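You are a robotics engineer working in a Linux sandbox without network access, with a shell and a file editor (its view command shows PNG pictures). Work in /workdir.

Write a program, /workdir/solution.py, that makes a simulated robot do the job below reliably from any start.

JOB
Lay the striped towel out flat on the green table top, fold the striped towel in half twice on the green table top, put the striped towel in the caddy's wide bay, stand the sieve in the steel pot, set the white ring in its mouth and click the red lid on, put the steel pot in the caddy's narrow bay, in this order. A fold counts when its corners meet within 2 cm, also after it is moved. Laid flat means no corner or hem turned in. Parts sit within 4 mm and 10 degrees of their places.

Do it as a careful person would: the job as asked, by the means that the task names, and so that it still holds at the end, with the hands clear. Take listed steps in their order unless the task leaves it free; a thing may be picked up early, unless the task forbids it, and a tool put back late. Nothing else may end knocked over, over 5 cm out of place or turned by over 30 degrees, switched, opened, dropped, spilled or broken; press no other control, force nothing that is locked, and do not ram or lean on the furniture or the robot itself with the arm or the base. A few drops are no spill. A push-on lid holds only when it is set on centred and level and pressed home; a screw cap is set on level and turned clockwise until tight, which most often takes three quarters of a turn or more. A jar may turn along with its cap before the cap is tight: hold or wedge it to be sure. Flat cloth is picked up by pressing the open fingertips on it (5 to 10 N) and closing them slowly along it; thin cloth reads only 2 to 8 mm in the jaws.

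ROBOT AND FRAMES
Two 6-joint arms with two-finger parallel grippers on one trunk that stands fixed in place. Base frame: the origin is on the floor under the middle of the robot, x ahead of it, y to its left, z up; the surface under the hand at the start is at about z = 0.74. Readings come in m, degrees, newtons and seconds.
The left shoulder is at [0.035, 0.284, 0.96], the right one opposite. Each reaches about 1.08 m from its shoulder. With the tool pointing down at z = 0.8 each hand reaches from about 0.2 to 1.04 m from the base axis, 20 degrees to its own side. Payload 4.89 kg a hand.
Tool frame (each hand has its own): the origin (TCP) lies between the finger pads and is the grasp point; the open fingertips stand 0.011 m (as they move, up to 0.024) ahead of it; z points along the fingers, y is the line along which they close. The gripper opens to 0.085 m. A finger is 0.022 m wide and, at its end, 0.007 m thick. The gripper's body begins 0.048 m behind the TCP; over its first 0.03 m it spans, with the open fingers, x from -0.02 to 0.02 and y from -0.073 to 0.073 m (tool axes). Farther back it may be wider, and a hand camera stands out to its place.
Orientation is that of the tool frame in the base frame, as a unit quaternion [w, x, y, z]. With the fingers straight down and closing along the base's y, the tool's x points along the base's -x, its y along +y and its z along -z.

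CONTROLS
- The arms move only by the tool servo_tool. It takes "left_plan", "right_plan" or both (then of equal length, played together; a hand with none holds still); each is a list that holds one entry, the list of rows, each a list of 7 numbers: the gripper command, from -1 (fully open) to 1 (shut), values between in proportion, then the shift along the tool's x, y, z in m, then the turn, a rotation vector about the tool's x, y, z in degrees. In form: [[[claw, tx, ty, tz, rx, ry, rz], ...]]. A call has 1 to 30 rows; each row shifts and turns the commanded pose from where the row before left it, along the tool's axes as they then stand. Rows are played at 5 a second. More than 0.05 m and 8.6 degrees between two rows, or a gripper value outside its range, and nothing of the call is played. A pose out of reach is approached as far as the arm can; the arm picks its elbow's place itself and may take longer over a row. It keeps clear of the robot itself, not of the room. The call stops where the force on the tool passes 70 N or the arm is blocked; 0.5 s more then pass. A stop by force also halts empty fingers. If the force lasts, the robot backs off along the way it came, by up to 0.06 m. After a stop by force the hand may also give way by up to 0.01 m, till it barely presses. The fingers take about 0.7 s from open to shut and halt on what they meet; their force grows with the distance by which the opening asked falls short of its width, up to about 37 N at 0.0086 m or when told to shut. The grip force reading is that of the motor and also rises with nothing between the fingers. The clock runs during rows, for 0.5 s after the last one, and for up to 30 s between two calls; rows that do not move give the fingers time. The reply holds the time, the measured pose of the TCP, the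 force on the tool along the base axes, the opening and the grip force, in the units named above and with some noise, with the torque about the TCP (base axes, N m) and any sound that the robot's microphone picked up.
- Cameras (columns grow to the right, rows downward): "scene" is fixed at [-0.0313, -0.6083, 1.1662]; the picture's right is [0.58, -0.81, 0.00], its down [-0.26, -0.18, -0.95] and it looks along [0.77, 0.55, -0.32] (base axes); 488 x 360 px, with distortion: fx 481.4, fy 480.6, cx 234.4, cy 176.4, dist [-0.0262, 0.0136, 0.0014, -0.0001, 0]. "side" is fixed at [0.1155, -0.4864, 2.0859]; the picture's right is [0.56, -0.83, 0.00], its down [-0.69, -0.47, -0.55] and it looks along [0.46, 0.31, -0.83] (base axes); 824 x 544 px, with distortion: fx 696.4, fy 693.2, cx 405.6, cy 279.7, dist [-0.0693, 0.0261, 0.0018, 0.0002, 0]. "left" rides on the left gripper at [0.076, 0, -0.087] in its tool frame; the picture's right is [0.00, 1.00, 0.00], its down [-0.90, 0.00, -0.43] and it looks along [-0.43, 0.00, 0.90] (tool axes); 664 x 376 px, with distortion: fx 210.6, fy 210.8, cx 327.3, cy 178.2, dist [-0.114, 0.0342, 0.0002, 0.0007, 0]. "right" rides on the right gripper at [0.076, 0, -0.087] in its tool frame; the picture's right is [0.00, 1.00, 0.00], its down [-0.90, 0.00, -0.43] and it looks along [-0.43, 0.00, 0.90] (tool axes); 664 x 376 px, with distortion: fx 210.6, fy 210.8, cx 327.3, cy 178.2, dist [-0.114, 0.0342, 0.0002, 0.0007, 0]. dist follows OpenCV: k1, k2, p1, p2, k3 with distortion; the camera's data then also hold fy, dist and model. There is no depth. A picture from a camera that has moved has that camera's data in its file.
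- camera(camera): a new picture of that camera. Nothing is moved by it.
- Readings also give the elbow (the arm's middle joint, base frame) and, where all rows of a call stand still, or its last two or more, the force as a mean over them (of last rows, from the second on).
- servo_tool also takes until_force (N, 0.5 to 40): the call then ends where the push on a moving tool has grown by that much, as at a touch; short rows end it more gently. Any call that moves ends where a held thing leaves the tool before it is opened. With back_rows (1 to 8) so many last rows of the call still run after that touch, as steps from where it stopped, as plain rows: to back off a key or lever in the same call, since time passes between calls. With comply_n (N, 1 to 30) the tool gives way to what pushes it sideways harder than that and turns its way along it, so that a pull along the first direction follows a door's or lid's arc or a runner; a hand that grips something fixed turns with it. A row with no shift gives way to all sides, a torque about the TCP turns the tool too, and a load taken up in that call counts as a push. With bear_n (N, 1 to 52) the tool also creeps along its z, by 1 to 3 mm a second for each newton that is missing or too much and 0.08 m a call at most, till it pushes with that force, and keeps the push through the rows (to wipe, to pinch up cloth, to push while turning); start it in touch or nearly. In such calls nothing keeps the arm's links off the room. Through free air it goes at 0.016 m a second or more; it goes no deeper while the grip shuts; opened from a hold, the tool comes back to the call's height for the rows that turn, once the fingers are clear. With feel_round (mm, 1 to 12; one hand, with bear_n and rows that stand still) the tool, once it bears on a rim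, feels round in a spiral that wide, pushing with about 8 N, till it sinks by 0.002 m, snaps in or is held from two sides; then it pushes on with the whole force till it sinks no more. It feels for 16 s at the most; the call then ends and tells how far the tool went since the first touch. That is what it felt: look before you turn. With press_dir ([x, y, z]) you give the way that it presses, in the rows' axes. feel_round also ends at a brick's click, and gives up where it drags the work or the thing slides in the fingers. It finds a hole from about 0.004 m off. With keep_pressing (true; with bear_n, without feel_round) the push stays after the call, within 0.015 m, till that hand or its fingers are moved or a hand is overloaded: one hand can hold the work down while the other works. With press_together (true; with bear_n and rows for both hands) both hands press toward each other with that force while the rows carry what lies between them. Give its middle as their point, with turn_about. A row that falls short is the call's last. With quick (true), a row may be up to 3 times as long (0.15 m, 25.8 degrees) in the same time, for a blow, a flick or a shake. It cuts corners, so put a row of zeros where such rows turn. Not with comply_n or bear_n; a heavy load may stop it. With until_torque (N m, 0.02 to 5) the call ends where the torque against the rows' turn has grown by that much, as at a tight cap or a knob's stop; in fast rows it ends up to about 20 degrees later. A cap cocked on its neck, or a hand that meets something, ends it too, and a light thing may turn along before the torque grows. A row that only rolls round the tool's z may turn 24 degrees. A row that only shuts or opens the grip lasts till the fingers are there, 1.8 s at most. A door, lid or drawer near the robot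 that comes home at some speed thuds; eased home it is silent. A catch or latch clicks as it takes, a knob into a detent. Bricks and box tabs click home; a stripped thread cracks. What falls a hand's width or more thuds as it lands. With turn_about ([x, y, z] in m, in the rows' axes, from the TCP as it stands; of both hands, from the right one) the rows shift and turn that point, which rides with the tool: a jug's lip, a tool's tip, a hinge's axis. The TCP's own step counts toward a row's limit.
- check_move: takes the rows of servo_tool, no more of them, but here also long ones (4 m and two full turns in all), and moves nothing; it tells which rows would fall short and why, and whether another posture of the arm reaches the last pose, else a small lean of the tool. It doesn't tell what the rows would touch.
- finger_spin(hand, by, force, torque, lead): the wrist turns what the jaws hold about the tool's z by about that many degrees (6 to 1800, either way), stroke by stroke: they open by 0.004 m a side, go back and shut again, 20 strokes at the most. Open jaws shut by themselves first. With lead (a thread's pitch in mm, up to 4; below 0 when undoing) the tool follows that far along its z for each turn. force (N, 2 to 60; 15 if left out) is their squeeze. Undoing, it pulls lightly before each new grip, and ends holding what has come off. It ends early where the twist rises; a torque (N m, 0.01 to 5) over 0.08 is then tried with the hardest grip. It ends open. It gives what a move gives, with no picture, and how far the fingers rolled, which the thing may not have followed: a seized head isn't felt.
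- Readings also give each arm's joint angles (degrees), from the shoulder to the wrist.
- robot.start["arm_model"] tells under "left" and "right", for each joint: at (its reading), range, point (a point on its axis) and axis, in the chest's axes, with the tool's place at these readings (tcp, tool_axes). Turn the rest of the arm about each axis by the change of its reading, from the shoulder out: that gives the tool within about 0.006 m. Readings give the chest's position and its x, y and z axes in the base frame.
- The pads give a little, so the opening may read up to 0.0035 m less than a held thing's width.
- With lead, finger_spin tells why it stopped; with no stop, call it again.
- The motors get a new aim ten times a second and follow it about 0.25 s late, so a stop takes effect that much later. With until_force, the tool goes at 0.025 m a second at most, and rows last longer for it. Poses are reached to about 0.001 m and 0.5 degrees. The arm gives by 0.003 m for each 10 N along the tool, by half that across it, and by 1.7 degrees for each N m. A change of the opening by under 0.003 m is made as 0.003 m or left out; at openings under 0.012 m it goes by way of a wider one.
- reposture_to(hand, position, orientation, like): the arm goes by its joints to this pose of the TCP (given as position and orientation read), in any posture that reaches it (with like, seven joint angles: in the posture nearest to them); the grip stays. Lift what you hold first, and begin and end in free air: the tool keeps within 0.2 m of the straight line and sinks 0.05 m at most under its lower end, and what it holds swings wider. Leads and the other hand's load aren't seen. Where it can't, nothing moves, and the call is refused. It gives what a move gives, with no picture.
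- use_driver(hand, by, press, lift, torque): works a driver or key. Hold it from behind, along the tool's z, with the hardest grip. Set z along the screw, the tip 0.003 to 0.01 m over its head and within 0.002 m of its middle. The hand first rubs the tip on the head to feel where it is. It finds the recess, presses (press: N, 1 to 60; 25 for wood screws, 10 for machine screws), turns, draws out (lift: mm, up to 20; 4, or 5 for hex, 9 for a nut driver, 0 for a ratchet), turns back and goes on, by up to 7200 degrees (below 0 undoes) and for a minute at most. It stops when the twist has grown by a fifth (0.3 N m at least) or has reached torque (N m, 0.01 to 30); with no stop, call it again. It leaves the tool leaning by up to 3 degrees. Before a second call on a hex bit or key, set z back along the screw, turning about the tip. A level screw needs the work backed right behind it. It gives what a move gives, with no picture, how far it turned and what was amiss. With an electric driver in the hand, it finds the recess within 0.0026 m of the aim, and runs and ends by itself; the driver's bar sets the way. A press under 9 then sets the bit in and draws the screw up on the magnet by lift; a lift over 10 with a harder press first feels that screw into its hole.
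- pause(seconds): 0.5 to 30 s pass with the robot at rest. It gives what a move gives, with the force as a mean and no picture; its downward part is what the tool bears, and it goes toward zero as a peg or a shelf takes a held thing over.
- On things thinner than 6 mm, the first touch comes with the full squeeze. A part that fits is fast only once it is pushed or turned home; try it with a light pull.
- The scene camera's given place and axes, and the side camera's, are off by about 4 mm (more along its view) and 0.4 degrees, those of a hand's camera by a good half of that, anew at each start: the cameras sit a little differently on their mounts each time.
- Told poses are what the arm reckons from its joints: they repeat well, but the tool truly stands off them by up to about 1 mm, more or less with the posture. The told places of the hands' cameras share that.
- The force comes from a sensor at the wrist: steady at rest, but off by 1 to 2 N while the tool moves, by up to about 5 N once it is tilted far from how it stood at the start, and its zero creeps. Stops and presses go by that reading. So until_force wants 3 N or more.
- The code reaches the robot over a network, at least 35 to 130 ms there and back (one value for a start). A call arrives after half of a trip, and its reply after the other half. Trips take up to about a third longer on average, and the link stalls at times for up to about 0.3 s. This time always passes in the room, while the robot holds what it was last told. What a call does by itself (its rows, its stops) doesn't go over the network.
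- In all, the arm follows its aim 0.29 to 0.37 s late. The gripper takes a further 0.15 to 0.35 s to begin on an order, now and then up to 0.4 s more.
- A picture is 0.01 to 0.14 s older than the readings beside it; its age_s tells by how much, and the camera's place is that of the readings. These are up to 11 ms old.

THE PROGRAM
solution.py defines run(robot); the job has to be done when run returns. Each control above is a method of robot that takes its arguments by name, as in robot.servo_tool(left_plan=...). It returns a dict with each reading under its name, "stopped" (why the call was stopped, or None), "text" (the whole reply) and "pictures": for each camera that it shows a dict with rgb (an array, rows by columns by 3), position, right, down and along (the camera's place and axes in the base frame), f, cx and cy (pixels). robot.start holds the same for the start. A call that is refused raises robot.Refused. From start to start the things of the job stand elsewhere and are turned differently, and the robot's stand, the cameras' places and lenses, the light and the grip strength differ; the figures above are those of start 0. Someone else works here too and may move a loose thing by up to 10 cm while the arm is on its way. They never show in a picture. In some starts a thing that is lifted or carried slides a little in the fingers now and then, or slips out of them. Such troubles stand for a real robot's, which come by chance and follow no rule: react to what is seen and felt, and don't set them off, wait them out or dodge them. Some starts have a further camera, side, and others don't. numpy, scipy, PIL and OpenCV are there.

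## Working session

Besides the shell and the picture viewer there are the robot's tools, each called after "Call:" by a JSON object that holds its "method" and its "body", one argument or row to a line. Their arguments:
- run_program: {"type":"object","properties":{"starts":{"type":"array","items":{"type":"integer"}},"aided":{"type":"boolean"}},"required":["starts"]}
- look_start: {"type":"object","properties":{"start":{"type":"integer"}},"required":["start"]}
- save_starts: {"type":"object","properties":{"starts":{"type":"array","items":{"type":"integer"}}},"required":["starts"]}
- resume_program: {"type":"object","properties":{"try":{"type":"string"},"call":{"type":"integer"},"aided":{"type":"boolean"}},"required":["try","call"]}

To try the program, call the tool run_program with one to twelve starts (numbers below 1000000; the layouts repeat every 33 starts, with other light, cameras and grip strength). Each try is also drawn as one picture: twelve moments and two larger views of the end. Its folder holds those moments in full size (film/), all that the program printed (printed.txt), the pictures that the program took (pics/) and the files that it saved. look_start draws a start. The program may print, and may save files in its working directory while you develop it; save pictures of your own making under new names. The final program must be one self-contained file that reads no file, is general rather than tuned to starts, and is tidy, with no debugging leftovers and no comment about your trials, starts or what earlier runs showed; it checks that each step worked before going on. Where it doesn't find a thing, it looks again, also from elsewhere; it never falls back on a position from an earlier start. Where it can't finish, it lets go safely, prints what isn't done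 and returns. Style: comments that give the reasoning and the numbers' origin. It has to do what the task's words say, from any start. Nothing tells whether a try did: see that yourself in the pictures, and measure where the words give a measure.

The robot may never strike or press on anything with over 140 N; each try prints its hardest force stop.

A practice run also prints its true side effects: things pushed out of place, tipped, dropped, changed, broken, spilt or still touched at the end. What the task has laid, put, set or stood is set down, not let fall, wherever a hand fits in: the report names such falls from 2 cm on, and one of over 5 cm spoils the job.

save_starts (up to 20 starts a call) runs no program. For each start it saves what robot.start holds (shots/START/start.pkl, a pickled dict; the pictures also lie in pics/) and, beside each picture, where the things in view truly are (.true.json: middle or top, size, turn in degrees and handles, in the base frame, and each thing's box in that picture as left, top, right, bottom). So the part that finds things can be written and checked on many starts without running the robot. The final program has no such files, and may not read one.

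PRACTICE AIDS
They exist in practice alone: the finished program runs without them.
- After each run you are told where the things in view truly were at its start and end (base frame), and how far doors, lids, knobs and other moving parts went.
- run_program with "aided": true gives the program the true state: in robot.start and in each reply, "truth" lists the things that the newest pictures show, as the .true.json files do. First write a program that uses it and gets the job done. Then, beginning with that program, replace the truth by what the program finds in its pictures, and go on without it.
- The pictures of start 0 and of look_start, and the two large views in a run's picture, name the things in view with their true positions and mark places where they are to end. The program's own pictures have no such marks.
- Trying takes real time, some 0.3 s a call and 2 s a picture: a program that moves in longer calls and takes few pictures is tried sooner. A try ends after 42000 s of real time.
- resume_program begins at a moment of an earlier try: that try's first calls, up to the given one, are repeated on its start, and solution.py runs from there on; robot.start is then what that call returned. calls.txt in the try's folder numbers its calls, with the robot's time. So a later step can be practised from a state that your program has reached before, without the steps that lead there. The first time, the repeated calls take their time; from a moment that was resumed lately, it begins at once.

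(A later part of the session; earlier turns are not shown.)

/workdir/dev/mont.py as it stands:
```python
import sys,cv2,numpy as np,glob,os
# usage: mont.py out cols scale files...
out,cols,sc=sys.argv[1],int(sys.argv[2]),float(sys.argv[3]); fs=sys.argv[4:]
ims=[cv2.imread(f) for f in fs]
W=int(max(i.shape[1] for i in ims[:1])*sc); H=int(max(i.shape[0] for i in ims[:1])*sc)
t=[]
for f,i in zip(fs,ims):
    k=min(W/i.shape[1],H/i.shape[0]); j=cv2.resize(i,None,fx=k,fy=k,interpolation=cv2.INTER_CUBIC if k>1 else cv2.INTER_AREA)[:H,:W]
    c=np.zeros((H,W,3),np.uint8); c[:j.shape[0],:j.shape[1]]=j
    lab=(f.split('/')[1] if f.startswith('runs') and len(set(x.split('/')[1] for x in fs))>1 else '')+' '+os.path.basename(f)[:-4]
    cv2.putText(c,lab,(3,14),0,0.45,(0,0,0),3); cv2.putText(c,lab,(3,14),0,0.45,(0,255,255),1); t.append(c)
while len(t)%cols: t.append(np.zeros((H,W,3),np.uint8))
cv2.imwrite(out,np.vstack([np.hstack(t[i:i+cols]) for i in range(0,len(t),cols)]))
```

Call:
{"method": "run_program", "body": {
  "starts": [0,2,5,8,10,18],
  "aided": true
}}

```text
start 0: the program ran to its end; ended at 46 s after 26 calls; force stops 0; side effects: none; picture: runs/004_start0/film.png
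truly, at the start (base frame, m): striped towel middle [0.906, 0.158, 0.758], its own corners [[0.771, 0.143, 0.773], [0.868, 0.166, 0.741], [1.013, 0.236, 0.741], [0.919, 0.059, 0.741]], 25% lying open; green table top top [0.875, 0.15, 0.74], turned -90.0 degrees; caddy's wide bay top [0.905, -0.213, 0.745], turned -90.0 degrees; steel pot middle [0.669, -0.248, 0.768], turned -95.0 degrees; brass sieve middle [0.625, -0.123, 0.764], turned 88.0 degrees; splash ring middle [0.701, -0.12, 0.747], turned -79.0 degrees; washer lid middle [0.679, -0.325, 0.75], turned 166.0 degrees; caddy's narrow bay top [0.905, -0.34, 0.745], turned -90.0 degrees; wooden caddy middle [0.905, -0.25, 0.756], turned -90.0 degrees
truly, at the end (base frame, m): striped towel middle [0.854, 0.251, 0.743], its own corners [[0.926, 0.497, 0.746], [0.724, 0.343, 0.75], [0.923, 0.0, 0.741], [0.704, 0.158, 0.741]], 61% lying open; green table top top [0.875, 0.15, 0.74], turned -90.0 degrees; caddy's wide bay top [0.905, -0.213, 0.745], turned -90.0 degrees; steel pot middle [0.669, -0.248, 0.768], turned -95.0 degrees; brass sieve middle [0.625, -0.123, 0.764], turned 88.0 degrees; splash ring middle [0.701, -0.12, 0.747], turned -79.0 degrees; washer lid middle [0.679, -0.325, 0.75], turned 166.0 degrees; caddy's narrow bay top [0.905, -0.34, 0.745], turned -90.0 degrees; wooden caddy middle [0.905, -0.25, 0.756], turned -90.0 degrees; folded yellow t-shirt middle [0.803, 0.562, 0.77], turned -81.0 degrees; folded yellow t-shirt middle [0.802, 0.554, 0.75], turned -90.0 degrees
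truly, parts that move: door lever turns from 0 (shut) to 40 (open) degrees: -0 at the start, -0 to -0 on the way, -0 at the end
t=7.8 real 74 rows 7 r p=[0.7749, 0.0284, 0.7668] e=[-0.6  0.4  1.9] F=[-0.6, 0.4, 6.1] w=0.0023  {'bear_n': 7}
dist 0.40324534715232613
[11] t=29.0 dt=1.9 real 17 rows 6 l p=[0.7595, 0.3985, 0.9964] e=[-0.5 -1.5 -3.6] F=[-0.2, -0.5, -1.1] w=0.0027 r p=[0.7613, 0.0159, 0.996] e=[ 1.3 -0.9 -4. ] F=[-0.5, 0.3, -0.7] w=0.0019  
[12] cam scene
     {'own_corners': [[0.757, 0.399, 0.983], [0.717, 0.308, 0.778], [0.761, -0.004, 0.97], [0.763, 0.119, 0.756]], 'lies_open': 0.27, 'top_z': 0.99}
[13] pause l p=[0.7595, 0.3987, 0.9965] F=[-0.15 -0.6  -1.08] w=0.0027 r p=[0.7611, 0.0159, 0.9958] F=[-0.79  0.13 -0.84] w=0.0019
[14] t=31.0 dt=0.9 real 7 rows 1 l p=[0.7595, 0.4141, 0.9975] e=[-0.5 -0.9 -2.5] F=[0.0, -0.4, 0.3] w=0.0027  
[15] pause l p=[0.7595, 0.4143, 0.9972] F=[-0.22 -0.35 -0.37] w=0.0027 r p=[0.7612, 0.0161, 0.9957] F=[-0.86 -0.03 -0.6 ] w=0.0019
[16] t=32.9 dt=0.8 real 7 rows 1 l p=[0.7596, 0.4289, 0.9974] e=[-0.4 -1.1 -2.6] F=[0.3, -0.5, -0.7] w=0.0027  
[17] pause l p=[0.7597, 0.4288, 0.9973] F=[ 0.33 -0.44 -0.71] w=0.0027 r p=[0.7611, 0.0159, 0.9957] F=[-0.75 -0.01 -0.28] w=0.0019
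[18] t=34.9 dt=0.9 real 7 rows 1 l p=[0.7593, 0.4444, 0.9977] e=[-0.7 -0.6 -2.3] F=[0.0, -0.6, 0.0] w=0.0027  
[19] pause l p=[0.7593, 0.4443, 0.9976] F=[-0.06 -0.83 -0.29] w=0.0027 r p=[0.7612, 0.0162, 0.9957] F=[-0.75  0.05 -0.29] w=0.0019
[20] t=36.8 dt=0.8 real 8 rows 1 l p=[0.76, 0.4589, 0.9973] e=[ 0.  -1.1 -2.7] F=[0.0, -1.1, -0.7] w=0.0027  
[21] pause l p=[0.7599, 0.4591, 0.9973] F=[ 0.   -1.12 -0.48] w=0.0027 r p=[0.7612, 0.0164, 0.9957] F=[-0.74  0.53 -0.16] w=0.0019
[22] cam scene
     {'own_corners': [[0.757, 0.46, 0.984], [0.725, 0.341, 0.797], [0.761, -0.003, 0.97], [0.769, 0.153, 0.77]], 'lies_open': 0.2, 'top_z': 0.991}
[23] t=41.1 dt=3.2 real 26 rows 11 l p=[0.8984, 0.4506, 0.7719] e=[-1.6  0.6 -3.1] F=[-0.1, -0.4, 0.6] w=0.0027 r p=[0.8995, 0.0156, 0.7696] e=[-0.5 -1.2 -5.4] F=[-1.3, 0.3, -0.8] w=0.0019  
[24] t=42.8 dt=1.7 real 13 rows 1 l p=[0.8983, 0.4509, 0.7717] e=[-1.7  0.9 -3.3] F=[-0.1, -0.1, 0.0] w=0.0505 r p=[0.8996, 0.0156, 0.7695] e=[ 0.1  0.  -0.1] F=[-1.8, -0.5, -1.5] w=0.0505  
[25] t=45.4 dt=2.6 real 9 rows 5 l p=[0.8401, 0.2191, 1.0259] e=[ 0.1 -0.9 -4.1] F=[0.0, -0.1, -0.4] w=0.0851 r p=[0.6621, -0.2004, 0.9982] e=[ 2.1 -0.4 -1.8] F=[-0.6, 0.3, -0.1] w=0.0847  {'quick': True}
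[26] cam left
     {'own_corners': [[0.926, 0.497, 0.746], [0.724, 0.343, 0.75], [0.923, 0.0, 0.741], [0.704, 0.158, 0.741]], 'lies_open': 0.61, 'top_z': 0.756}

start 2: the program ran to its end; ended at 56 s after 26 calls; force stops 0; side effects: tee pile was pushed out of place; picture: runs/004_start2/film.png
truly, at the start (base frame, m): striped towel middle [0.968, 0.261, 0.76], its own corners [[0.838, 0.206, 0.758], [0.927, 0.228, 0.741], [1.053, 0.365, 0.741], [1.004, 0.356, 0.741]], 20% lying open; green table top top [0.875, 0.2, 0.74], turned -90.0 degrees; caddy's wide bay top [0.905, -0.163, 0.745], turned -90.0 degrees; steel pot middle [0.718, -0.111, 0.768], turned -159.0 degrees; brass sieve middle [0.667, -0.247, 0.764], turned 60.0 degrees; splash ring middle [0.624, -0.069, 0.747], turned -14.0 degrees; washer lid middle [0.669, -0.331, 0.75], turned 28.0 degrees; caddy's narrow bay top [0.905, -0.29, 0.745], turned -90.0 degrees; wooden caddy middle [0.905, -0.2, 0.756], turned -90.0 degrees
truly, at the end (base frame, m): striped towel middle [0.856, 0.271, 0.743], its own corners [[0.913, 0.513, 0.743], [0.717, 0.342, 0.742], [0.91, 0.025, 0.741], [0.721, 0.199, 0.741]], 62% lying open; green table top top [0.875, 0.2, 0.74], turned -90.0 degrees; caddy's wide bay top [0.905, -0.163, 0.745], turned -90.0 degrees; steel pot middle [0.718, -0.111, 0.768], turned -159.0 degrees; brass sieve middle [0.667, -0.247, 0.764], turned 60.0 degrees; splash ring middle [0.624, -0.069, 0.747], turned -14.0 degrees; washer lid middle [0.669, -0.331, 0.75], turned 28.0 degrees; caddy's narrow bay top [0.905, -0.29, 0.745], turned -90.0 degrees; wooden caddy middle [0.905, -0.2, 0.756], turned -90.0 degrees; folded yellow t-shirt middle [0.816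, 0.594, 0.77], turned -53.0 degrees; folded yellow t-shirt middle [0.795, 0.628, 0.75], turned -81.0 degrees
truly, parts that move: door lever turns from 0 (shut) to 40 (open) degrees: -0 at the start, -0 to -0 on the way, -0 at the end
dt=8.3 real 87 rows 7 r p=[0.7898, 0.1383, 0.7671] e=[-0.1  0.2  1.3] F=[-0.1, 0.7, 6.7] w=0.0055  {'bear_n': 7}
dist 0.34457124081965984
[11] t=37.1 dt=2.7 real 26 rows 6 l p=[0.7605, 0.4513, 0.9961] e=[ 0.5  1.3 -3.9] F=[-0.2, -0.3, 0.2] w=0.0025 r p=[0.76, 0.1248, 0.9955] e=[ 0.  -0.6 -4.5] F=[-0.5, -0.2, 0.3] w=0.0025  
[12] cam scene
     {'own_corners': [[0.751, 0.451, 0.972], [0.749, 0.318, 0.752], [0.736, 0.061, 0.921], [0.767, 0.163, 0.747]], 'lies_open': 0.16, 'top_z': 0.989}
[13] pause l p=[0.7605, 0.4514, 0.9961] F=[-0.36  0.03  0.12] w=0.0025 r p=[0.7601, 0.1249, 0.9954] F=[-0.61 -0.24 -0.13] w=0.0025
[14] t=40.1 dt=1.7 real 13 rows 1 l p=[0.7597, 0.4661, 0.9966] e=[-0.3  1.1 -3.4] F=[-0.2, -0.4, -0.2] w=0.0025  
[15] pause l p=[0.7597, 0.4661, 0.9967] F=[-0.18 -0.46 -0.18] w=0.0025 r p=[0.76, 0.1249, 0.9953] F=[-0.62 -0.13 -0.11] w=0.0025
[16] t=42.3 dt=1.1 real 8 rows 1 l p=[0.7603, 0.4814, 0.9965] e=[ 0.3  1.4 -3.5] F=[-0.4, -0.7, 0.6] w=0.0025  
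[17] pause l p=[0.7603, 0.4813, 0.9966] F=[-0.63 -0.71  0.65] w=0.0025 r p=[0.76, 0.1249, 0.9952] F=[-0.56  0.12 -0.16] w=0.0025
[18] t=44.5 dt=1.1 real 8 rows 1 l p=[0.7603, 0.4958, 0.9964] e=[ 0.3  0.8 -3.6] F=[-0.7, -0.9, 0.2] w=0.0025  
[19] pause l p=[0.7603, 0.4957, 0.9965] F=[-0.6  -1.04  0.2 ] w=0.0025 r p=[0.76, 0.125, 0.9952] F=[-0.49  0.7  -0.18] w=0.0025
[20] t=46.5 dt=1.0 real 8 rows 1 l p=[0.7598, 0.511, 0.9967] e=[-0.2  1.  -3.3] F=[-0.6, -2.5, 0.4] w=0.0032  
[21] pause l p=[0.7599, 0.5108, 0.9965] F=[-0.39 -2.34  0.41] w=0.0032 r p=[0.7601, 0.1256, 0.9954] F=[-0.46  1.52 -0.17] w=0.0025
[22] cam scene
     {'own_corners': [[0.75, 0.51, 0.972], [0.761, 0.344, 0.777], [0.733, 0.059, 0.924], [0.772, 0.207, 0.757]], 'lies_open': 0.13, 'top_z': 0.989}
[23] t=51.7 dt=4.1 real 31 rows 12 l p=[0.8992, 0.5018, 0.7708] e=[-0.8  1.8 -4.2] F=[-1.0, -1.0, 0.0] w=0.0025 r p=[0.8991, 0.1249, 0.7704] e=[-0.9 -0.5 -4.6] F=[-2.9, -0.2, 1.4] w=0.0025  
[24] t=53.5 dt=1.8 real 11 rows 1 l p=[0.8991, 0.5018, 0.7709] e=[-0.9  1.8 -4.1] F=[-1.0, -0.5, -0.1] w=0.0505 r p=[0.8995, 0.1251, 0.7724] e=[-0.5 -0.3 -2.6] F=[-3.0, -0.4, 3.7] w=0.0508  
[25] t=56.2 dt=2.7 real 8 rows 6 l p=[0.8412, 0.2731, 1.0253] e=[ 1.2  3.1 -4.7] F=[-0.6, -0.7, 0.7] w=0.0853 r p=[0.6601, -0.2006, 0.9962] e=[ 0.1 -0.6 -3.8] F=[-0.2, 0.4, 0.3] w=0.0853  {'quick': True}
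[26] cam left
     {'own_corners': [[0.913, 0.513, 0.743], [0.717, 0.342, 0.742], [0.91, 0.025, 0.741], [0.721, 0.199, 0.741]], 'lies_open': 0.62, 'top_z': 0.762}

start 5: the program ran to its end; ended at 47 s after 26 calls; force stops 0; side effects: none; picture: runs/004_start5/film.png
truly, at the start (base frame, m): striped towel middle [0.899, 0.213, 0.757], its own corners [[0.785, 0.183, 0.744], [0.857, 0.223, 0.741], [1.022, 0.28, 0.741], [0.922, 0.129, 0.741]], 23% lying open; green table top top [0.875, 0.15, 0.74], turned -90.0 degrees; caddy's wide bay top [0.905, -0.213, 0.745], turned -90.0 degrees; steel pot middle [0.72, -0.126, 0.768], turned -80.0 degrees; brass sieve middle [0.69, -0.283, 0.764], turned -137.0 degrees; splash ring middle [0.696, -0.202, 0.747], turned -162.0 degrees; washer lid middle [0.69, -0.382, 0.75], turned 66.0 degrees; caddy's narrow bay top [0.905, -0.34, 0.745], turned -90.0 degrees
truly, at the end (base frame, m): striped towel middle [0.863, 0.285, 0.745], its own corners [[0.905, 0.459, 0.748], [0.852, 0.346, 0.755], [0.908, 0.048, 0.745], [0.678, 0.18, 0.742]], 69% lying open; green table top top [0.875, 0.15, 0.74], turned -90.0 degrees; caddy's wide bay top [0.905, -0.213, 0.745], turned -90.0 degrees; steel pot middle [0.72, -0.126, 0.768], turned -80.0 degrees; brass sieve middle [0.69, -0.283, 0.764], turned -137.0 degrees; splash ring middle [0.696, -0.202, 0.747], turned -162.0 degrees; washer lid middle [0.69, -0.382, 0.75], turned 66.0 degrees; caddy's narrow bay top [0.905, -0.34, 0.745], turned -90.0 degrees; wooden caddy middle [0.905, -0.25, 0.756], turned -90.0 degrees; folded yellow t-shirt middle [0.804, 0.556, 0.77], turned -84.0 degrees; folded yellow t-shirt middle [0.803, 0.553, 0.75],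 turned -90.0 degrees
truly, parts that move: door lever turns from 0 (shut) to 40 (open) degrees: -0 at the start, -0 to -0 on the way, -0 at the end
10] t=26.9 dt=4.0 real 35 rows 7 r p=[0.7994, 0.0832, 0.7673] e=[-0.7  0.   1.3] F=[-0.8, -0.7, 7.2] w=0.0025  {'bear_n': 7}
dist 0.3505593958233041
[11] t=28.9 dt=2.0 real 19 rows 6 l p=[0.7607, 0.4001, 0.9973] e=[ 0.7  0.1 -2.7] F=[-0.2, -0.5, -0.3] w=0.0025 r p=[0.7589, 0.0703, 0.9967] e=[-1.1  0.9 -3.3] F=[0.7, 0.9, -0.3] w=0.0025  
[12] cam scene
     {'own_corners': [[0.756, 0.4, 0.971], [0.768, 0.305, 0.909], [0.761, 0.065, 0.982], [0.747, 0.137, 0.741]], 'lies_open': 0.21, 'top_z': 0.985}
[13] pause l p=[0.7608, 0.4003, 0.9968] F=[-0.19 -0.5  -0.31] w=0.0025 r p=[0.7591, 0.0705, 0.9963] F=[ 0.59  1.11 -0.35] w=0.0025
[14] t=31.0 dt=0.9 real 8 rows 1 l p=[0.761, 0.415, 0.997] e=[ 1. -0. -3.] F=[-0.2, -0.7, -0.4] w=0.0025  
[15] pause l p=[0.761, 0.4148, 0.9969] F=[-0.08 -0.67  0.02] w=0.0025 r p=[0.7592, 0.0708, 0.9962] F=[ 0.6   1.13 -0.39] w=0.0025
[16] t=33.0 dt=0.9 real 8 rows 1 l p=[0.7612, 0.4299, 0.997] e=[ 1.2 -0.1 -3. ] F=[0.4, -0.5, -0.3] w=0.0025  
[17] pause l p=[0.7612, 0.4298, 0.9969] F=[ 0.5  -0.54 -0.2 ] w=0.0025 r p=[0.7592, 0.0705, 0.9962] F=[ 0.62  1.22 -0.42] w=0.0025
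[18] t=35.1 dt=0.9 real 8 rows 1 l p=[0.761, 0.4452, 0.997] e=[ 1.   0.2 -3. ] F=[0.3, -1.0, 0.4] w=0.0028  
[19] pause l p=[0.761, 0.445, 0.9969] F=[ 0.3  -0.77  0.43] w=0.0028 r p=[0.7592, 0.0706, 0.9962] F=[ 0.62  1.39 -0.37] w=0.0025
[20] t=37.2 dt=1.0 real 10 rows 1 l p=[0.761, 0.4594, 0.9969] e=[ 1.  -0.6 -3.1] F=[0.3, -1.4, 0.4] w=0.0028  
[21] pause l p=[0.7611, 0.4594, 0.9969] F=[ 0.22 -1.36  0.19] w=0.0028 r p=[0.7592, 0.0706, 0.9962] F=[ 0.49  1.35 -0.25] w=0.0025
[22] cam scene
     {'own_corners': [[0.756, 0.459, 0.971], [0.747, 0.368, 0.909], [0.761, 0.065, 0.982], [0.755, 0.173, 0.75]], 'lies_open': 0.21, 'top_z': 0.985}
[23] t=41.3 dt=3.0 real 26 rows 11 l p=[0.9012, 0.4496, 0.7732] e=[ 1.2 -0.4 -1.8] F=[-1.7, 0.4, 7.2] w=0.0025 r p=[0.8995, 0.0689, 0.7714] e=[-0.5 -0.5 -3.6] F=[-0.6, 0.5, -0.2] w=0.0025  
[24] t=44.5 dt=3.2 real 29 rows 1 l p=[0.9013, 0.4498, 0.7746] e=[ 1.3 -0.2 -0.4] F=[0.1, -0.3, -0.1] w=0.0501 r p=[0.8993, 0.0688, 0.7719] e=[-0.7 -0.6 -3.1] F=[0.2, 0.7, 1.8] w=0.0504  
[25] t=46.4 dt=1.9 real 11 rows 5 l p=[0.8402, 0.2185, 1.0278] e=[ 0.2 -1.5 -2.2] F=[0.0, -0.2, 0.0] w=0.0851 r p=[0.6575, -0.1991, 0.9987] e=[-2.5  0.9 -1.3] F=[0.4, 0.8, 0.2] w=0.0851  {'quick': True}
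[26] cam left
     {'own_corners': [[0.905, 0.459, 0.748], [0.852, 0.346, 0.755], [0.908, 0.048, 0.745], [0.678, 0.18, 0.742]], 'lies_open': 0.69, 'top_z': 0.771}

start 8: the program ran to its end; ended at 51 s after 26 calls; force stops 0; side effects: none; picture: runs/004_start8/film.png
truly, at the start (base frame, m): striped towel middle [0.906, 0.265, 0.762], its own corners [[0.793, 0.222, 0.748], [0.867, 0.274, 0.741], [1.016, 0.344, 0.741], [0.959, 0.185, 0.741]], 21% lying open; green table top top [0.875, 0.2, 0.74], turned -90.0 degrees; caddy's wide bay top [0.905, -0.163, 0.745], turned -90.0 degrees; steel pot middle [0.716, -0.07, 0.768], turned 35.0 degrees; brass sieve middle [0.636, -0.21, 0.764], turned 130.0 degrees; splash ring middle [0.728, -0.31, 0.747], turned -75.0 degrees; washer lid middle [0.632, -0.324, 0.75], turned -34.0 degrees; caddy's narrow bay top [0.905, -0.29, 0.745], turned -90.0 degrees
truly, at the end (base frame, m): striped towel middle [0.776, 0.408, 0.751], its own corners [[0.894, 0.511, 0.783], [0.741, 0.415, 0.744], [0.754, 0.248, 0.741], [0.8, 0.418, 0.741]], 30% lying open; green table top top [0.875, 0.2, 0.74], turned -90.0 degrees; caddy's wide bay top [0.905, -0.163, 0.745], turned -90.0 degrees; steel pot middle [0.716, -0.07, 0.768], turned 35.0 degrees; brass sieve middle [0.636, -0.21, 0.764], turned 130.0 degrees; splash ring middle [0.728, -0.31, 0.747], turned -75.0 degrees; washer lid middle [0.632, -0.324, 0.75], turned -34.0 degrees; caddy's narrow bay top [0.905, -0.29, 0.745], turned -90.0 degrees; wooden caddy middle [0.905, -0.2, 0.756], turned -90.0 degrees; folded yellow t-shirt middle [0.804, 0.609, 0.77], turned -84.0 degrees; folded yellow t-shirt middle [0.802, 0.605, 0.75], turned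 -90.0 degrees
truly, parts that move: door lever turns from 0 (shut) to 40 (open) degrees: -0 at the start, -0 to -0 on the way, -0 at the end
 5.9] w=0.0407  {'bear_n': 7}
[10] t=30.7 dt=7.2 real 57 rows 7 r p=[0.7513, 0.1311, 0.766] e=[ 0.6 -0.2  1.4] F=[0.7, 0.7, 6.7] w=0.0  {'bear_n': 7}
dist 0.35066066217926417
[11] t=32.6 dt=1.9 real 16 rows 6 l p=[0.7599, 0.4506, 0.9962] e=[-0.1  0.6 -3.8] F=[-0.1, -0.3, 0.1] w=0.002 r p=[0.7603, 0.1202, 0.9951] e=[ 0.3  0.9 -4.9] F=[0.4, 0.2, -0.3] w=0.0  
[12] cam scene
     {'own_corners': [[0.741, 0.451, 0.978], [0.767, 0.343, 0.752], [0.735, 0.181, 0.741], [0.814, 0.342, 0.741]], 'lies_open': 0.27, 'top_z': 0.98}
[13] pause l p=[0.76, 0.4507, 0.9959] F=[-0.28  0.05 -0.28] w=0.002 r p=[0.7603, 0.1205, 0.9953] F=[ 0.31  0.12 -0.43] w=0.0
[14] t=34.9 dt=1.0 real 7 rows 1 l p=[0.7596, 0.4658, 0.9962] e=[-0.4  0.8 -3.8] F=[-0.1, 0.2, 0.2] w=0.002  
[15] pause l p=[0.7596, 0.4657, 0.9962] F=[-0.28  0.01  0.  ] w=0.002 r p=[0.7604, 0.1205, 0.9953] F=[ 0.34  0.12 -0.42] w=0.0
[16] t=37.0 dt=1.0 real 7 rows 1 l p=[0.7595, 0.4801, 0.996] e=[-0.5  0.1 -4. ] F=[-0.4, -0.9, -0.1] w=0.002  
[17] pause l p=[0.7595, 0.4802, 0.9959] F=[-0.4  -0.62  0.07] w=0.002 r p=[0.7604, 0.1204, 0.9953] F=[ 0.31  0.1  -0.41] w=0.0
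[18] t=39.1 dt=1.0 real 8 rows 1 l p=[0.7601, 0.4954, 0.9961] e=[ 0.1  0.4 -3.9] F=[-0.2, 0.0, 0.3] w=0.002  
[19] pause l p=[0.7601, 0.4954, 0.9961] F=[-0.21  0.01  0.25] w=0.002 r p=[0.7604, 0.1204, 0.9953] F=[ 0.32  0.08 -0.44] w=0.0
[20] t=41.2 dt=1.0 real 7 rows 1 l p=[0.7599, 0.5108, 0.996] e=[-0.1  0.8 -4. ] F=[-0.4, -0.1, -0.1] w=0.002  
[21] pause l p=[0.76, 0.5108, 0.996] F=[-0.53 -0.17 -0.19] w=0.002 r p=[0.7603, 0.1205, 0.9953] F=[ 0.35  0.02 -0.48] w=0.0
[22] cam scene
     {'own_corners': [[0.741, 0.511, 0.978], [0.769, 0.402, 0.752], [0.736, 0.24, 0.741], [0.818, 0.399, 0.741]], 'lies_open': 0.27, 'top_z': 0.98}
[23] t=45.6 dt=3.3 real 27 rows 12 l p=[0.8998, 0.5004, 0.7722] e=[-0.2  0.4 -2.8] F=[-0.4, 0.5, 3.0] w=0.002 r p=[0.899, 0.1192, 0.7693] e=[-1.  -0.1 -5.7] F=[0.7, -0.6, -0.5] w=0.0  
[24] t=47.4 dt=1.8 real 15 rows 1 l p=[0.8997, 0.5003, 0.7715] e=[-0.3  0.3 -3.5] F=[-0.5, -0.3, 0.0] w=0.0499 r p=[0.8986, 0.1195, 0.7713] e=[-0.4  0.3  2. ] F=[0.0, -0.5, 1.8] w=0.0499  
[25] t=50.3 dt=2.9 real 12 rows 6 l p=[0.8401, 0.2716, 1.0266] e=[ 0.1  1.6 -3.4] F=[-0.2, -0.1, 0.3] w=0.0847 r p=[0.6598, -0.1999, 0.9995] e=[-0.2  0.1 -0.5] F=[-0.3, 0.6, -0.2] w=0.0851  {'quick': True}
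[26] cam left
     {'own_corners': [[0.894, 0.511, 0.783], [0.741, 0.415, 0.744], [0.754, 0.248, 0.741], [0.8, 0.418, 0.741]], 'lies_open': 0.3, 'top_z': 0.783}

start 10: the program ran to its end; ended at 50 s after 26 calls; force stops 0; side effects: none; picture: runs/004_start10/film.png
truly, at the start (base frame, m): striped towel middle [0.907, 0.221, 0.762], its own corners [[0.802, 0.167, 0.744], [0.865, 0.23, 0.741], [1.012, 0.302, 0.741], [0.95, 0.155, 0.741]], 20% lying open; green table top top [0.875, 0.15, 0.74], turned -90.0 degrees; caddy's wide bay top [0.905, -0.213, 0.745], turned -90.0 degrees; steel pot middle [0.615, -0.201, 0.768], turned -80.0 degrees; brass sieve middle [0.717, -0.172, 0.764], turned -75.0 degrees; splash ring middle [0.694, -0.315, 0.747], turned -165.0 degrees; washer lid middle [0.717, -0.418, 0.75], turned -70.0 degrees; caddy's narrow bay top [0.905, -0.34, 0.745], turned -90.0 degrees
truly, at the end (base frame, m): striped towel middle [0.882, 0.336, 0.748], its own corners [[0.911, 0.45, 0.762], [0.879, 0.358, 0.752], [0.902, 0.107, 0.765], [0.708, 0.228, 0.741]], 56% lying open; green table top top [0.875, 0.15, 0.74], turned -90.0 degrees; caddy's wide bay top [0.905, -0.213, 0.745], turned -90.0 degrees; steel pot middle [0.615, -0.201, 0.768], turned -80.0 degrees; brass sieve middle [0.717, -0.172, 0.764], turned -75.0 degrees; splash ring middle [0.694, -0.315, 0.747], turned -165.0 degrees; washer lid middle [0.717, -0.418, 0.75], turned -70.0 degrees; caddy's narrow bay top [0.905, -0.34, 0.745], turned -90.0 degrees; wooden caddy middle [0.905, -0.25, 0.756], turned -90.0 degrees; folded yellow t-shirt middle [0.808, 0.575, 0.77], turned -70.0 degrees; folded yellow t-shirt middle [0.799, 0.573, 0.75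], turned -78.0 degrees
truly, parts that move: door lever turns from 0 (shut) to 40 (open) degrees: -0 at the start, -0 to -0 on the way, -0 at the end
}
[10] t=31.5 dt=8.7 real 93 rows 7 r p=[0.7321, 0.1242, 0.7654] e=[0.7 0.6 1.2] F=[-0.2, -0.1, 6.5] w=0.0023  {'bear_n': 7}
dist 0.3090132845040808
[11] t=33.5 dt=2.0 real 19 rows 6 l p=[0.7611, 0.4012, 0.9969] e=[ 1.1  1.2 -3.1] F=[-0.6, -0.2, 0.0] w=0.0023 r p=[0.761, 0.1105, 0.9964] e=[ 1.  -0.5 -3.6] F=[-0.2, 1.4, -0.1] w=0.0023  
[12] cam scene
     {'own_corners': [[0.75, 0.401, 0.982], [0.744, 0.34, 0.902], [0.755, 0.092, 0.982], [0.797, 0.184, 0.747]], 'lies_open': 0.2, 'top_z': 0.993}
[13] pause l p=[0.761, 0.4012, 0.9967] F=[-0.24 -0.28 -0.24] w=0.0023 r p=[0.7609, 0.1108, 0.9965] F=[-0.15  0.94 -0.37] w=0.0023
[14] t=35.6 dt=1.0 real 9 rows 1 l p=[0.7609, 0.4157, 0.9968] e=[ 0.9  0.7 -3.2] F=[0.2, -0.4, 0.1] w=0.0023  
[15] pause l p=[0.7609, 0.4159, 0.9968] F=[ 0.23 -0.49  0.14] w=0.0023 r p=[0.761, 0.1107, 0.9964] F=[-0.18  1.02 -0.36] w=0.0023
[16] t=37.6 dt=1.0 real 9 rows 1 l p=[0.7612, 0.4304, 0.9967] e=[ 1.2  0.4 -3.3] F=[0.1, -0.1, -0.5] w=0.0023  
[17] pause l p=[0.7612, 0.4304, 0.9967] F=[ 0.16 -0.28 -0.54] w=0.0023 r p=[0.761, 0.1105, 0.9964] F=[-0.19  1.07 -0.36] w=0.0023
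[18] t=39.6 dt=0.9 real 9 rows 1 l p=[0.7609, 0.4459, 0.9966] e=[ 0.9  0.9 -3.4] F=[-0.2, -0.5, 0.4] w=0.0023  
[19] pause l p=[0.7609, 0.4458, 0.9966] F=[-0.07 -0.51  0.15] w=0.0023 r p=[0.761, 0.1105, 0.9964] F=[-0.19  1.07 -0.39] w=0.0023
[20] t=41.6 dt=0.9 real 7 rows 1 l p=[0.7611, 0.4601, 0.9965] e=[ 1.1  0.1 -3.5] F=[0.3, -0.6, -0.5] w=0.0023  
[21] pause l p=[0.7611, 0.4601, 0.9965] F=[ 0.19 -0.54 -0.51] w=0.0023 r p=[0.761, 0.1105, 0.9964] F=[-0.16  1.29 -0.37] w=0.0023
[22] cam scene
     {'own_corners': [[0.75, 0.461, 0.981], [0.751, 0.367, 0.925], [0.755, 0.092, 0.981], [0.791, 0.211, 0.752]], 'lies_open': 0.18, 'top_z': 0.993}
[23] t=45.7 dt=3.0 real 25 rows 11 l p=[0.9002, 0.4503, 0.7719] e=[ 0.2  0.3 -3.1] F=[-0.5, 0.5, 2.8] w=0.0023 r p=[0.8986, 0.1098, 0.7694] e=[-1.4 -1.2 -5.6] F=[-1.1, 2.4, 0.0] w=0.0023  
[24] t=47.5 dt=1.8 real 12 rows 1 l p=[0.9002, 0.4502, 0.7714] e=[ 0.2  0.2 -3.6] F=[0.1, -0.5, -0.1] w=0.0504 r p=[0.8986, 0.11, 0.7698] e=[0.  0.2 0.4] F=[-1.5, 2.3, 0.6] w=0.0499  
[25] t=50.4 dt=2.9 real 9 rows 6 l p=[0.8411, 0.2213, 1.0258] e=[ 1.1  1.3 -4.2] F=[0.5, -0.1, 0.1] w=0.0853 r p=[0.6589, -0.1999, 0.9997] e=[-1.1  0.1 -0.3] F=[0.0, 0.6, -0.1] w=0.0848  {'quick': True}
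[26] cam left
     {'own_corners': [[0.911, 0.45, 0.762], [0.879, 0.358, 0.752], [0.902, 0.107, 0.765], [0.708, 0.228, 0.741]], 'lies_open': 0.56, 'top_z': 0.784}

start 18: the program ran to its end; ended at 48 s after 26 calls; force stops 0; side effects: none; picture: runs/004_start18/film.png
truly, at the start (base frame, m): striped towel middle [0.898, 0.148, 0.761], its own corners [[0.793, 0.101, 0.756], [0.859, 0.155, 0.741], [0.994, 0.243, 0.741], [0.903, 0.234, 0.741]], 21% lying open; green table top top [0.925, 0.15, 0.74], turned -90.0 degrees; caddy's wide bay top [0.955, -0.213, 0.745], turned -90.0 degrees; steel pot middle [0.766, -0.176, 0.768], turned -94.0 degrees; brass sieve middle [0.723, -0.299, 0.764], turned -86.0 degrees; splash ring middle [0.698, -0.17, 0.747], turned 175.0 degrees; washer lid middle [0.721, -0.372, 0.75], turned -142.0 degrees; caddy's narrow bay top [0.955, -0.34, 0.745], turned -90.0 degrees
truly, at the end (base frame, m): striped towel middle [0.86, 0.413, 0.755], its own corners [[0.998, 0.459, 0.761], [0.889, 0.422, 0.741], [0.896, 0.286, 0.749], [0.723, 0.273, 0.742]], 32% lying open; green table top top [0.925, 0.15, 0.74], turned -90.0 degrees; caddy's wide bay top [0.955, -0.213, 0.745], turned -90.0 degrees; steel pot middle [0.766, -0.176, 0.768], turned -94.0 degrees; brass sieve middle [0.723, -0.299, 0.764], turned -86.0 degrees; splash ring middle [0.698, -0.17, 0.747], turned 175.0 degrees; washer lid middle [0.721, -0.372, 0.75], turned -142.0 degrees; caddy's narrow bay top [0.955, -0.34, 0.745], turned -90.0 degrees; wooden caddy middle [0.955, -0.25, 0.756], turned -90.0 degrees; folded yellow t-shirt middle [0.856, 0.564, 0.77], turned -79.0 degrees; folded yellow t-shirt middle [0.853, 0.565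, 0.75], turned -84.0 degrees
truly, parts that move: door lever turns from 0 (shut) to 40 (open) degrees: -0 at the start, -0 to -0 on the way, -0 at the end
8] w=0.0397  {'bear_n': 7}
[10] t=26.8 dt=2.6 real 23 rows 7 r p=[0.8641, 0.0772, 0.8572] e=[-0.7  2.5 -5.9] F=[-0.2, -1.1, 0.3] w=0.0  {'bear_n': 7}
dist 0.36120678288204944
[11] t=29.4 dt=2.6 real 26 rows 5 l p=[0.8103, 0.4005, 0.9993] e=[ 0.3  0.5 -0.7] F=[-0.2, 0.4, -0.4] w=0.0027 r p=[0.8106, 0.0588, 1.0003] e=[0.6 0.  0.3] F=[-0.2, 0.0, 0.7] w=0.0  
[12] cam scene
     {'own_corners': [[0.784, 0.4, 0.988], [0.829, 0.363, 0.859], [0.895, 0.178, 0.748], [0.736, 0.213, 0.743]], 'lies_open': 0.33, 'top_z': 0.989}
[13] pause l p=[0.8103, 0.4005, 0.9993] F=[-0.27  0.42 -0.42] w=0.0027 r p=[0.8106, 0.0588, 1.0003] F=[-0.47  0.19  0.61] w=0.0
[14] t=31.5 dt=0.9 real 9 rows 1 l p=[0.8105, 0.4158, 0.9993] e=[ 0.5  0.8 -0.7] F=[0.0, 0.1, -0.1] w=0.0027  
[15] pause l p=[0.8105, 0.4158, 0.9992] F=[-0.02 -0.1  -0.13] w=0.0027 r p=[0.8106, 0.0586, 1.0002] F=[-0.47  0.22  0.64] w=0.0
[16] t=33.5 dt=0.9 real 9 rows 1 l p=[0.8108, 0.4309, 0.9992] e=[ 0.8  0.9 -0.8] F=[0.2, 0.2, -0.3] w=0.0027  
[17] pause l p=[0.8108, 0.4308, 0.999] F=[-0.03  0.28 -0.19] w=0.0027 r p=[0.8106, 0.0586, 1.0002] F=[-0.49 -0.06  1.08] w=0.0
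[18] t=35.5 dt=0.9 real 8 rows 1 l p=[0.8105, 0.4457, 0.9991] e=[ 0.5  0.7 -0.9] F=[-0.4, -0.3, 0.0] w=0.0027  
[19] pause l p=[0.8106, 0.4457, 0.999] F=[-0.26 -0.25 -0.09] w=0.0027 r p=[0.8106, 0.0585, 1.0001] F=[-0.44 -0.16  1.09] w=0.0
[20] t=37.6 dt=1.0 real 7 rows 1 l p=[0.8107, 0.4612, 0.9987] e=[ 0.7  1.2 -1.3] F=[-0.1, 0.0, -0.4] w=0.0027  
[21] pause l p=[0.8106, 0.4611, 0.9988] F=[-0.09  0.05 -0.21] w=0.0027 r p=[0.8106, 0.0585, 1.0001] F=[-0.43 -0.27  0.75] w=0.0
[22] cam scene
     {'own_corners': [[0.784, 0.46, 0.987], [0.829, 0.422, 0.859], [0.891, 0.236, 0.75], [0.726, 0.277, 0.744]], 'lies_open': 0.33, 'top_z': 0.989}
[23] t=41.9 dt=3.2 real 36 rows 12 l p=[0.9511, 0.4511, 0.7755] e=[1.1 1.1 0.5] F=[-1.6, 0.2, 5.6] w=0.0032 r p=[0.9495, 0.0586, 0.7758] e=[-0.5 -0.2  0.8] F=[-0.1, 0.5, 0.2] w=0.0  
[24] t=44.5 dt=2.6 real 24 rows 1 l p=[0.9512, 0.4503, 0.7764] e=[1.2 0.3 1.4] F=[0.0, -0.3, 0.2] w=0.0504 r p=[0.9493, 0.0587, 0.7756] e=[-0.7 -0.1  0.6] F=[-0.3, 0.5, 0.0] w=0.05  
[25] t=47.4 dt=2.9 real 10 rows 6 l p=[0.8409, 0.222, 1.028] e=[ 0.9  2.  -2. ] F=[-0.5, 0.1, 0.4] w=0.0853 r p=[0.6607, -0.1998, 0.9993] e=[ 0.7  0.2 -0.7] F=[0.0, -0.7, 0.4] w=0.0853  {'quick': True}
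[26] cam left
     {'own_corners': [[0.998, 0.459, 0.761], [0.889, 0.422, 0.741], [0.896, 0.286, 0.749], [0.723, 0.273, 0.742]], 'lies_open': 0.32, 'top_z': 0.809}
```

```bash
cd /workdir; ls runs
```

```text
003_start0
004_start0
004_start10
004_start18
004_start2
004_start5
004_start8
```

```bash
cd /workdir; ls runs/004_start0; F=""; for s in 0 2 5 8 10 18; do for t in t0 t1 t2; do F="$F $(find runs/004_start$s -name $t.png)"; done; done; python3 dev/mont.py dev/m.png 3 0.6 $F; head -22 runs/004_start0/printed.txt | cut -c1-200
```

```text
calls.txt
film
film.png
pics
printed.txt
solution.py
t0.png
t1.png
t2.png
[1] t=1.6 dt=1.6 real 3 rows 4 l p=[0.84, 0.221, 1.029] e=[ 0.  1. -1.] F=[0.3, 0.2, -0.7] w=0.0851 r p=[0.6605, -0.1996, 1.0003] e=[0.5 0.4 0.3] F=[-0.3, 0.5, -0.1] w=0.0851  {'quick': True}
[2] cam left
     {'own_corners': [[0.771, 0.143, 0.773], [0.868, 0.166, 0.741], [1.013, 0.236, 0.741], [0.919, 0.059, 0.741]], 'lies_open': 0.25, 'top_z': 0.797}
[3] t=4.3 dt=2.7 real 8 rows 9 l p=[0.786, 0.1447, 0.7648] e=[ 0.1  0.  -0. ] F=[-0.7, -0.3, 0.3] w=0.0502  
[4] t=5.4 dt=1.1 real 8 rows 2 l p=[0.7868, 0.1449, 0.7632] e=[ 0.9  0.2 -1.6] F=[-2.2, 0.6, 7.5] w=0.0505  {'bear_n': 7}
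[5] t=9.4 dt=4.0 real 38 rows 7 l p=[0.7868, 0.1447, 0.7668] e=[ 0.  -0.2  3.2] F=[0.4, -0.7, 6.2] w=0.003  {'bear_n': 7}
[6] t=15.1 dt=5.7 real 46 rows 25 l p=[0.7587, 0.4305, 0.7978] e=[-1.3  0.5 -2.2] F=[-0.3, -0.9, -0.9] w=0.0027 r p=[0.7392, 0.0001, 0.9798] e=[-0.8  0.1 -0.2] F=[-0.6, -0.6, -0.5] w=0.0851  
[7] cam right
     {'own_corners': [[0.756, 0.431, 0.784], [0.723, 0.264, 0.745], [0.774, 0.008, 0.741], [0.785, 0.264, 0.741]], 'lies_open': 0.37, 'top_z': 0.791}
[8] t=18.2 dt=3.1 real 27 rows 11 r p=[0.7745, 0.0279, 0.7665] e=[-0.  -0.1  0.2] F=[-0.4, -0.1, 0.0] w=0.0403  
[9] t=19.3 dt=1.1 real 11 rows 2 r p=[0.7755, 0.028, 0.7645] e=[ 1.   0.  -1.8] F=[0.1, -0.6, 7.5] w=0.0407  {'bear_n': 7}
[10] t=27.1 dt=7.8 real 74 rows 7 r p=[0.7749, 0.0284, 0.7668] e=[-0.6  0.4  1.9] F=[-0.6, 0.4, 6.1] w=0.0023  {'bear_n': 7}
dist 0.40324534715232613
[11] t=29.0 dt=1.9 real 17 rows 6 l p=[0.7595, 0.3985, 0.9964] e=[-0.5 -1.5 -3.6] F=[-0.2, -0.5, -1.1] w=0.0027 r p=[0.7613, 0.0159, 0.996] e=[ 1.3 -0.9 -4. ] F=[-0.5, 0.3, -0.7] w=0.0019  
[12] cam scene
     {'own_corners': [[0.757, 0.399, 0.983], [0.717, 0.308, 0.778], [0.761, -0.004, 0.97], [0.763, 0.119, 0.756]], 'lies_open': 0.27, 'top_z': 0.99}
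[13] pause l p=[0.7595, 0.3987, 0.9965] F=[-0.15 -0.6  -1.08] w=0.0027 r p=[0.7611, 0.0159, 0.9958] F=[-0.79  0.13 -0.84] w=0.0019
[14] t=31.0 dt=0.9 real 7 rows 1 l p=[0.7595, 0.4141, 0.9975] e=[-0.5 -0.9 -2.5] F=[0.0, -0.4, 0.3] w=0.0027  
[15] pause l p=[0.7595, 0.4143, 0.9972] F=[-0.22 -0.35 -0.37] w=0.0027 r p=[0.7612, 0.0161, 0.9957] F=[-0.86 -0.03 -0.6 ] w=0.0019
[16] t=32.9 dt=0.8 real 7 rows 1 l p=[0.7596, 0.4289, 0.9974] e=[-0.4 -1.1 -2.6] F=[0.3, -0.5, -0.7] w=0.0027  
[17] pause l p=[0.7597, 0.4288, 0.9973] F=[ 0.33 -0.44 -0.71] w=0.0027 r p=[0.7611, 0.0159, 0.9957] F=[-0.75 -0.01 -0.28] w=0.0019
[18] t=34.9 dt=0.9 real 7 rows 1 l p=[0.7593, 0.4444, 0.9977] e=[-0.7 -0.6 -2.3] F=[0.0, -0.6, 0.0] w=0.0027  
```

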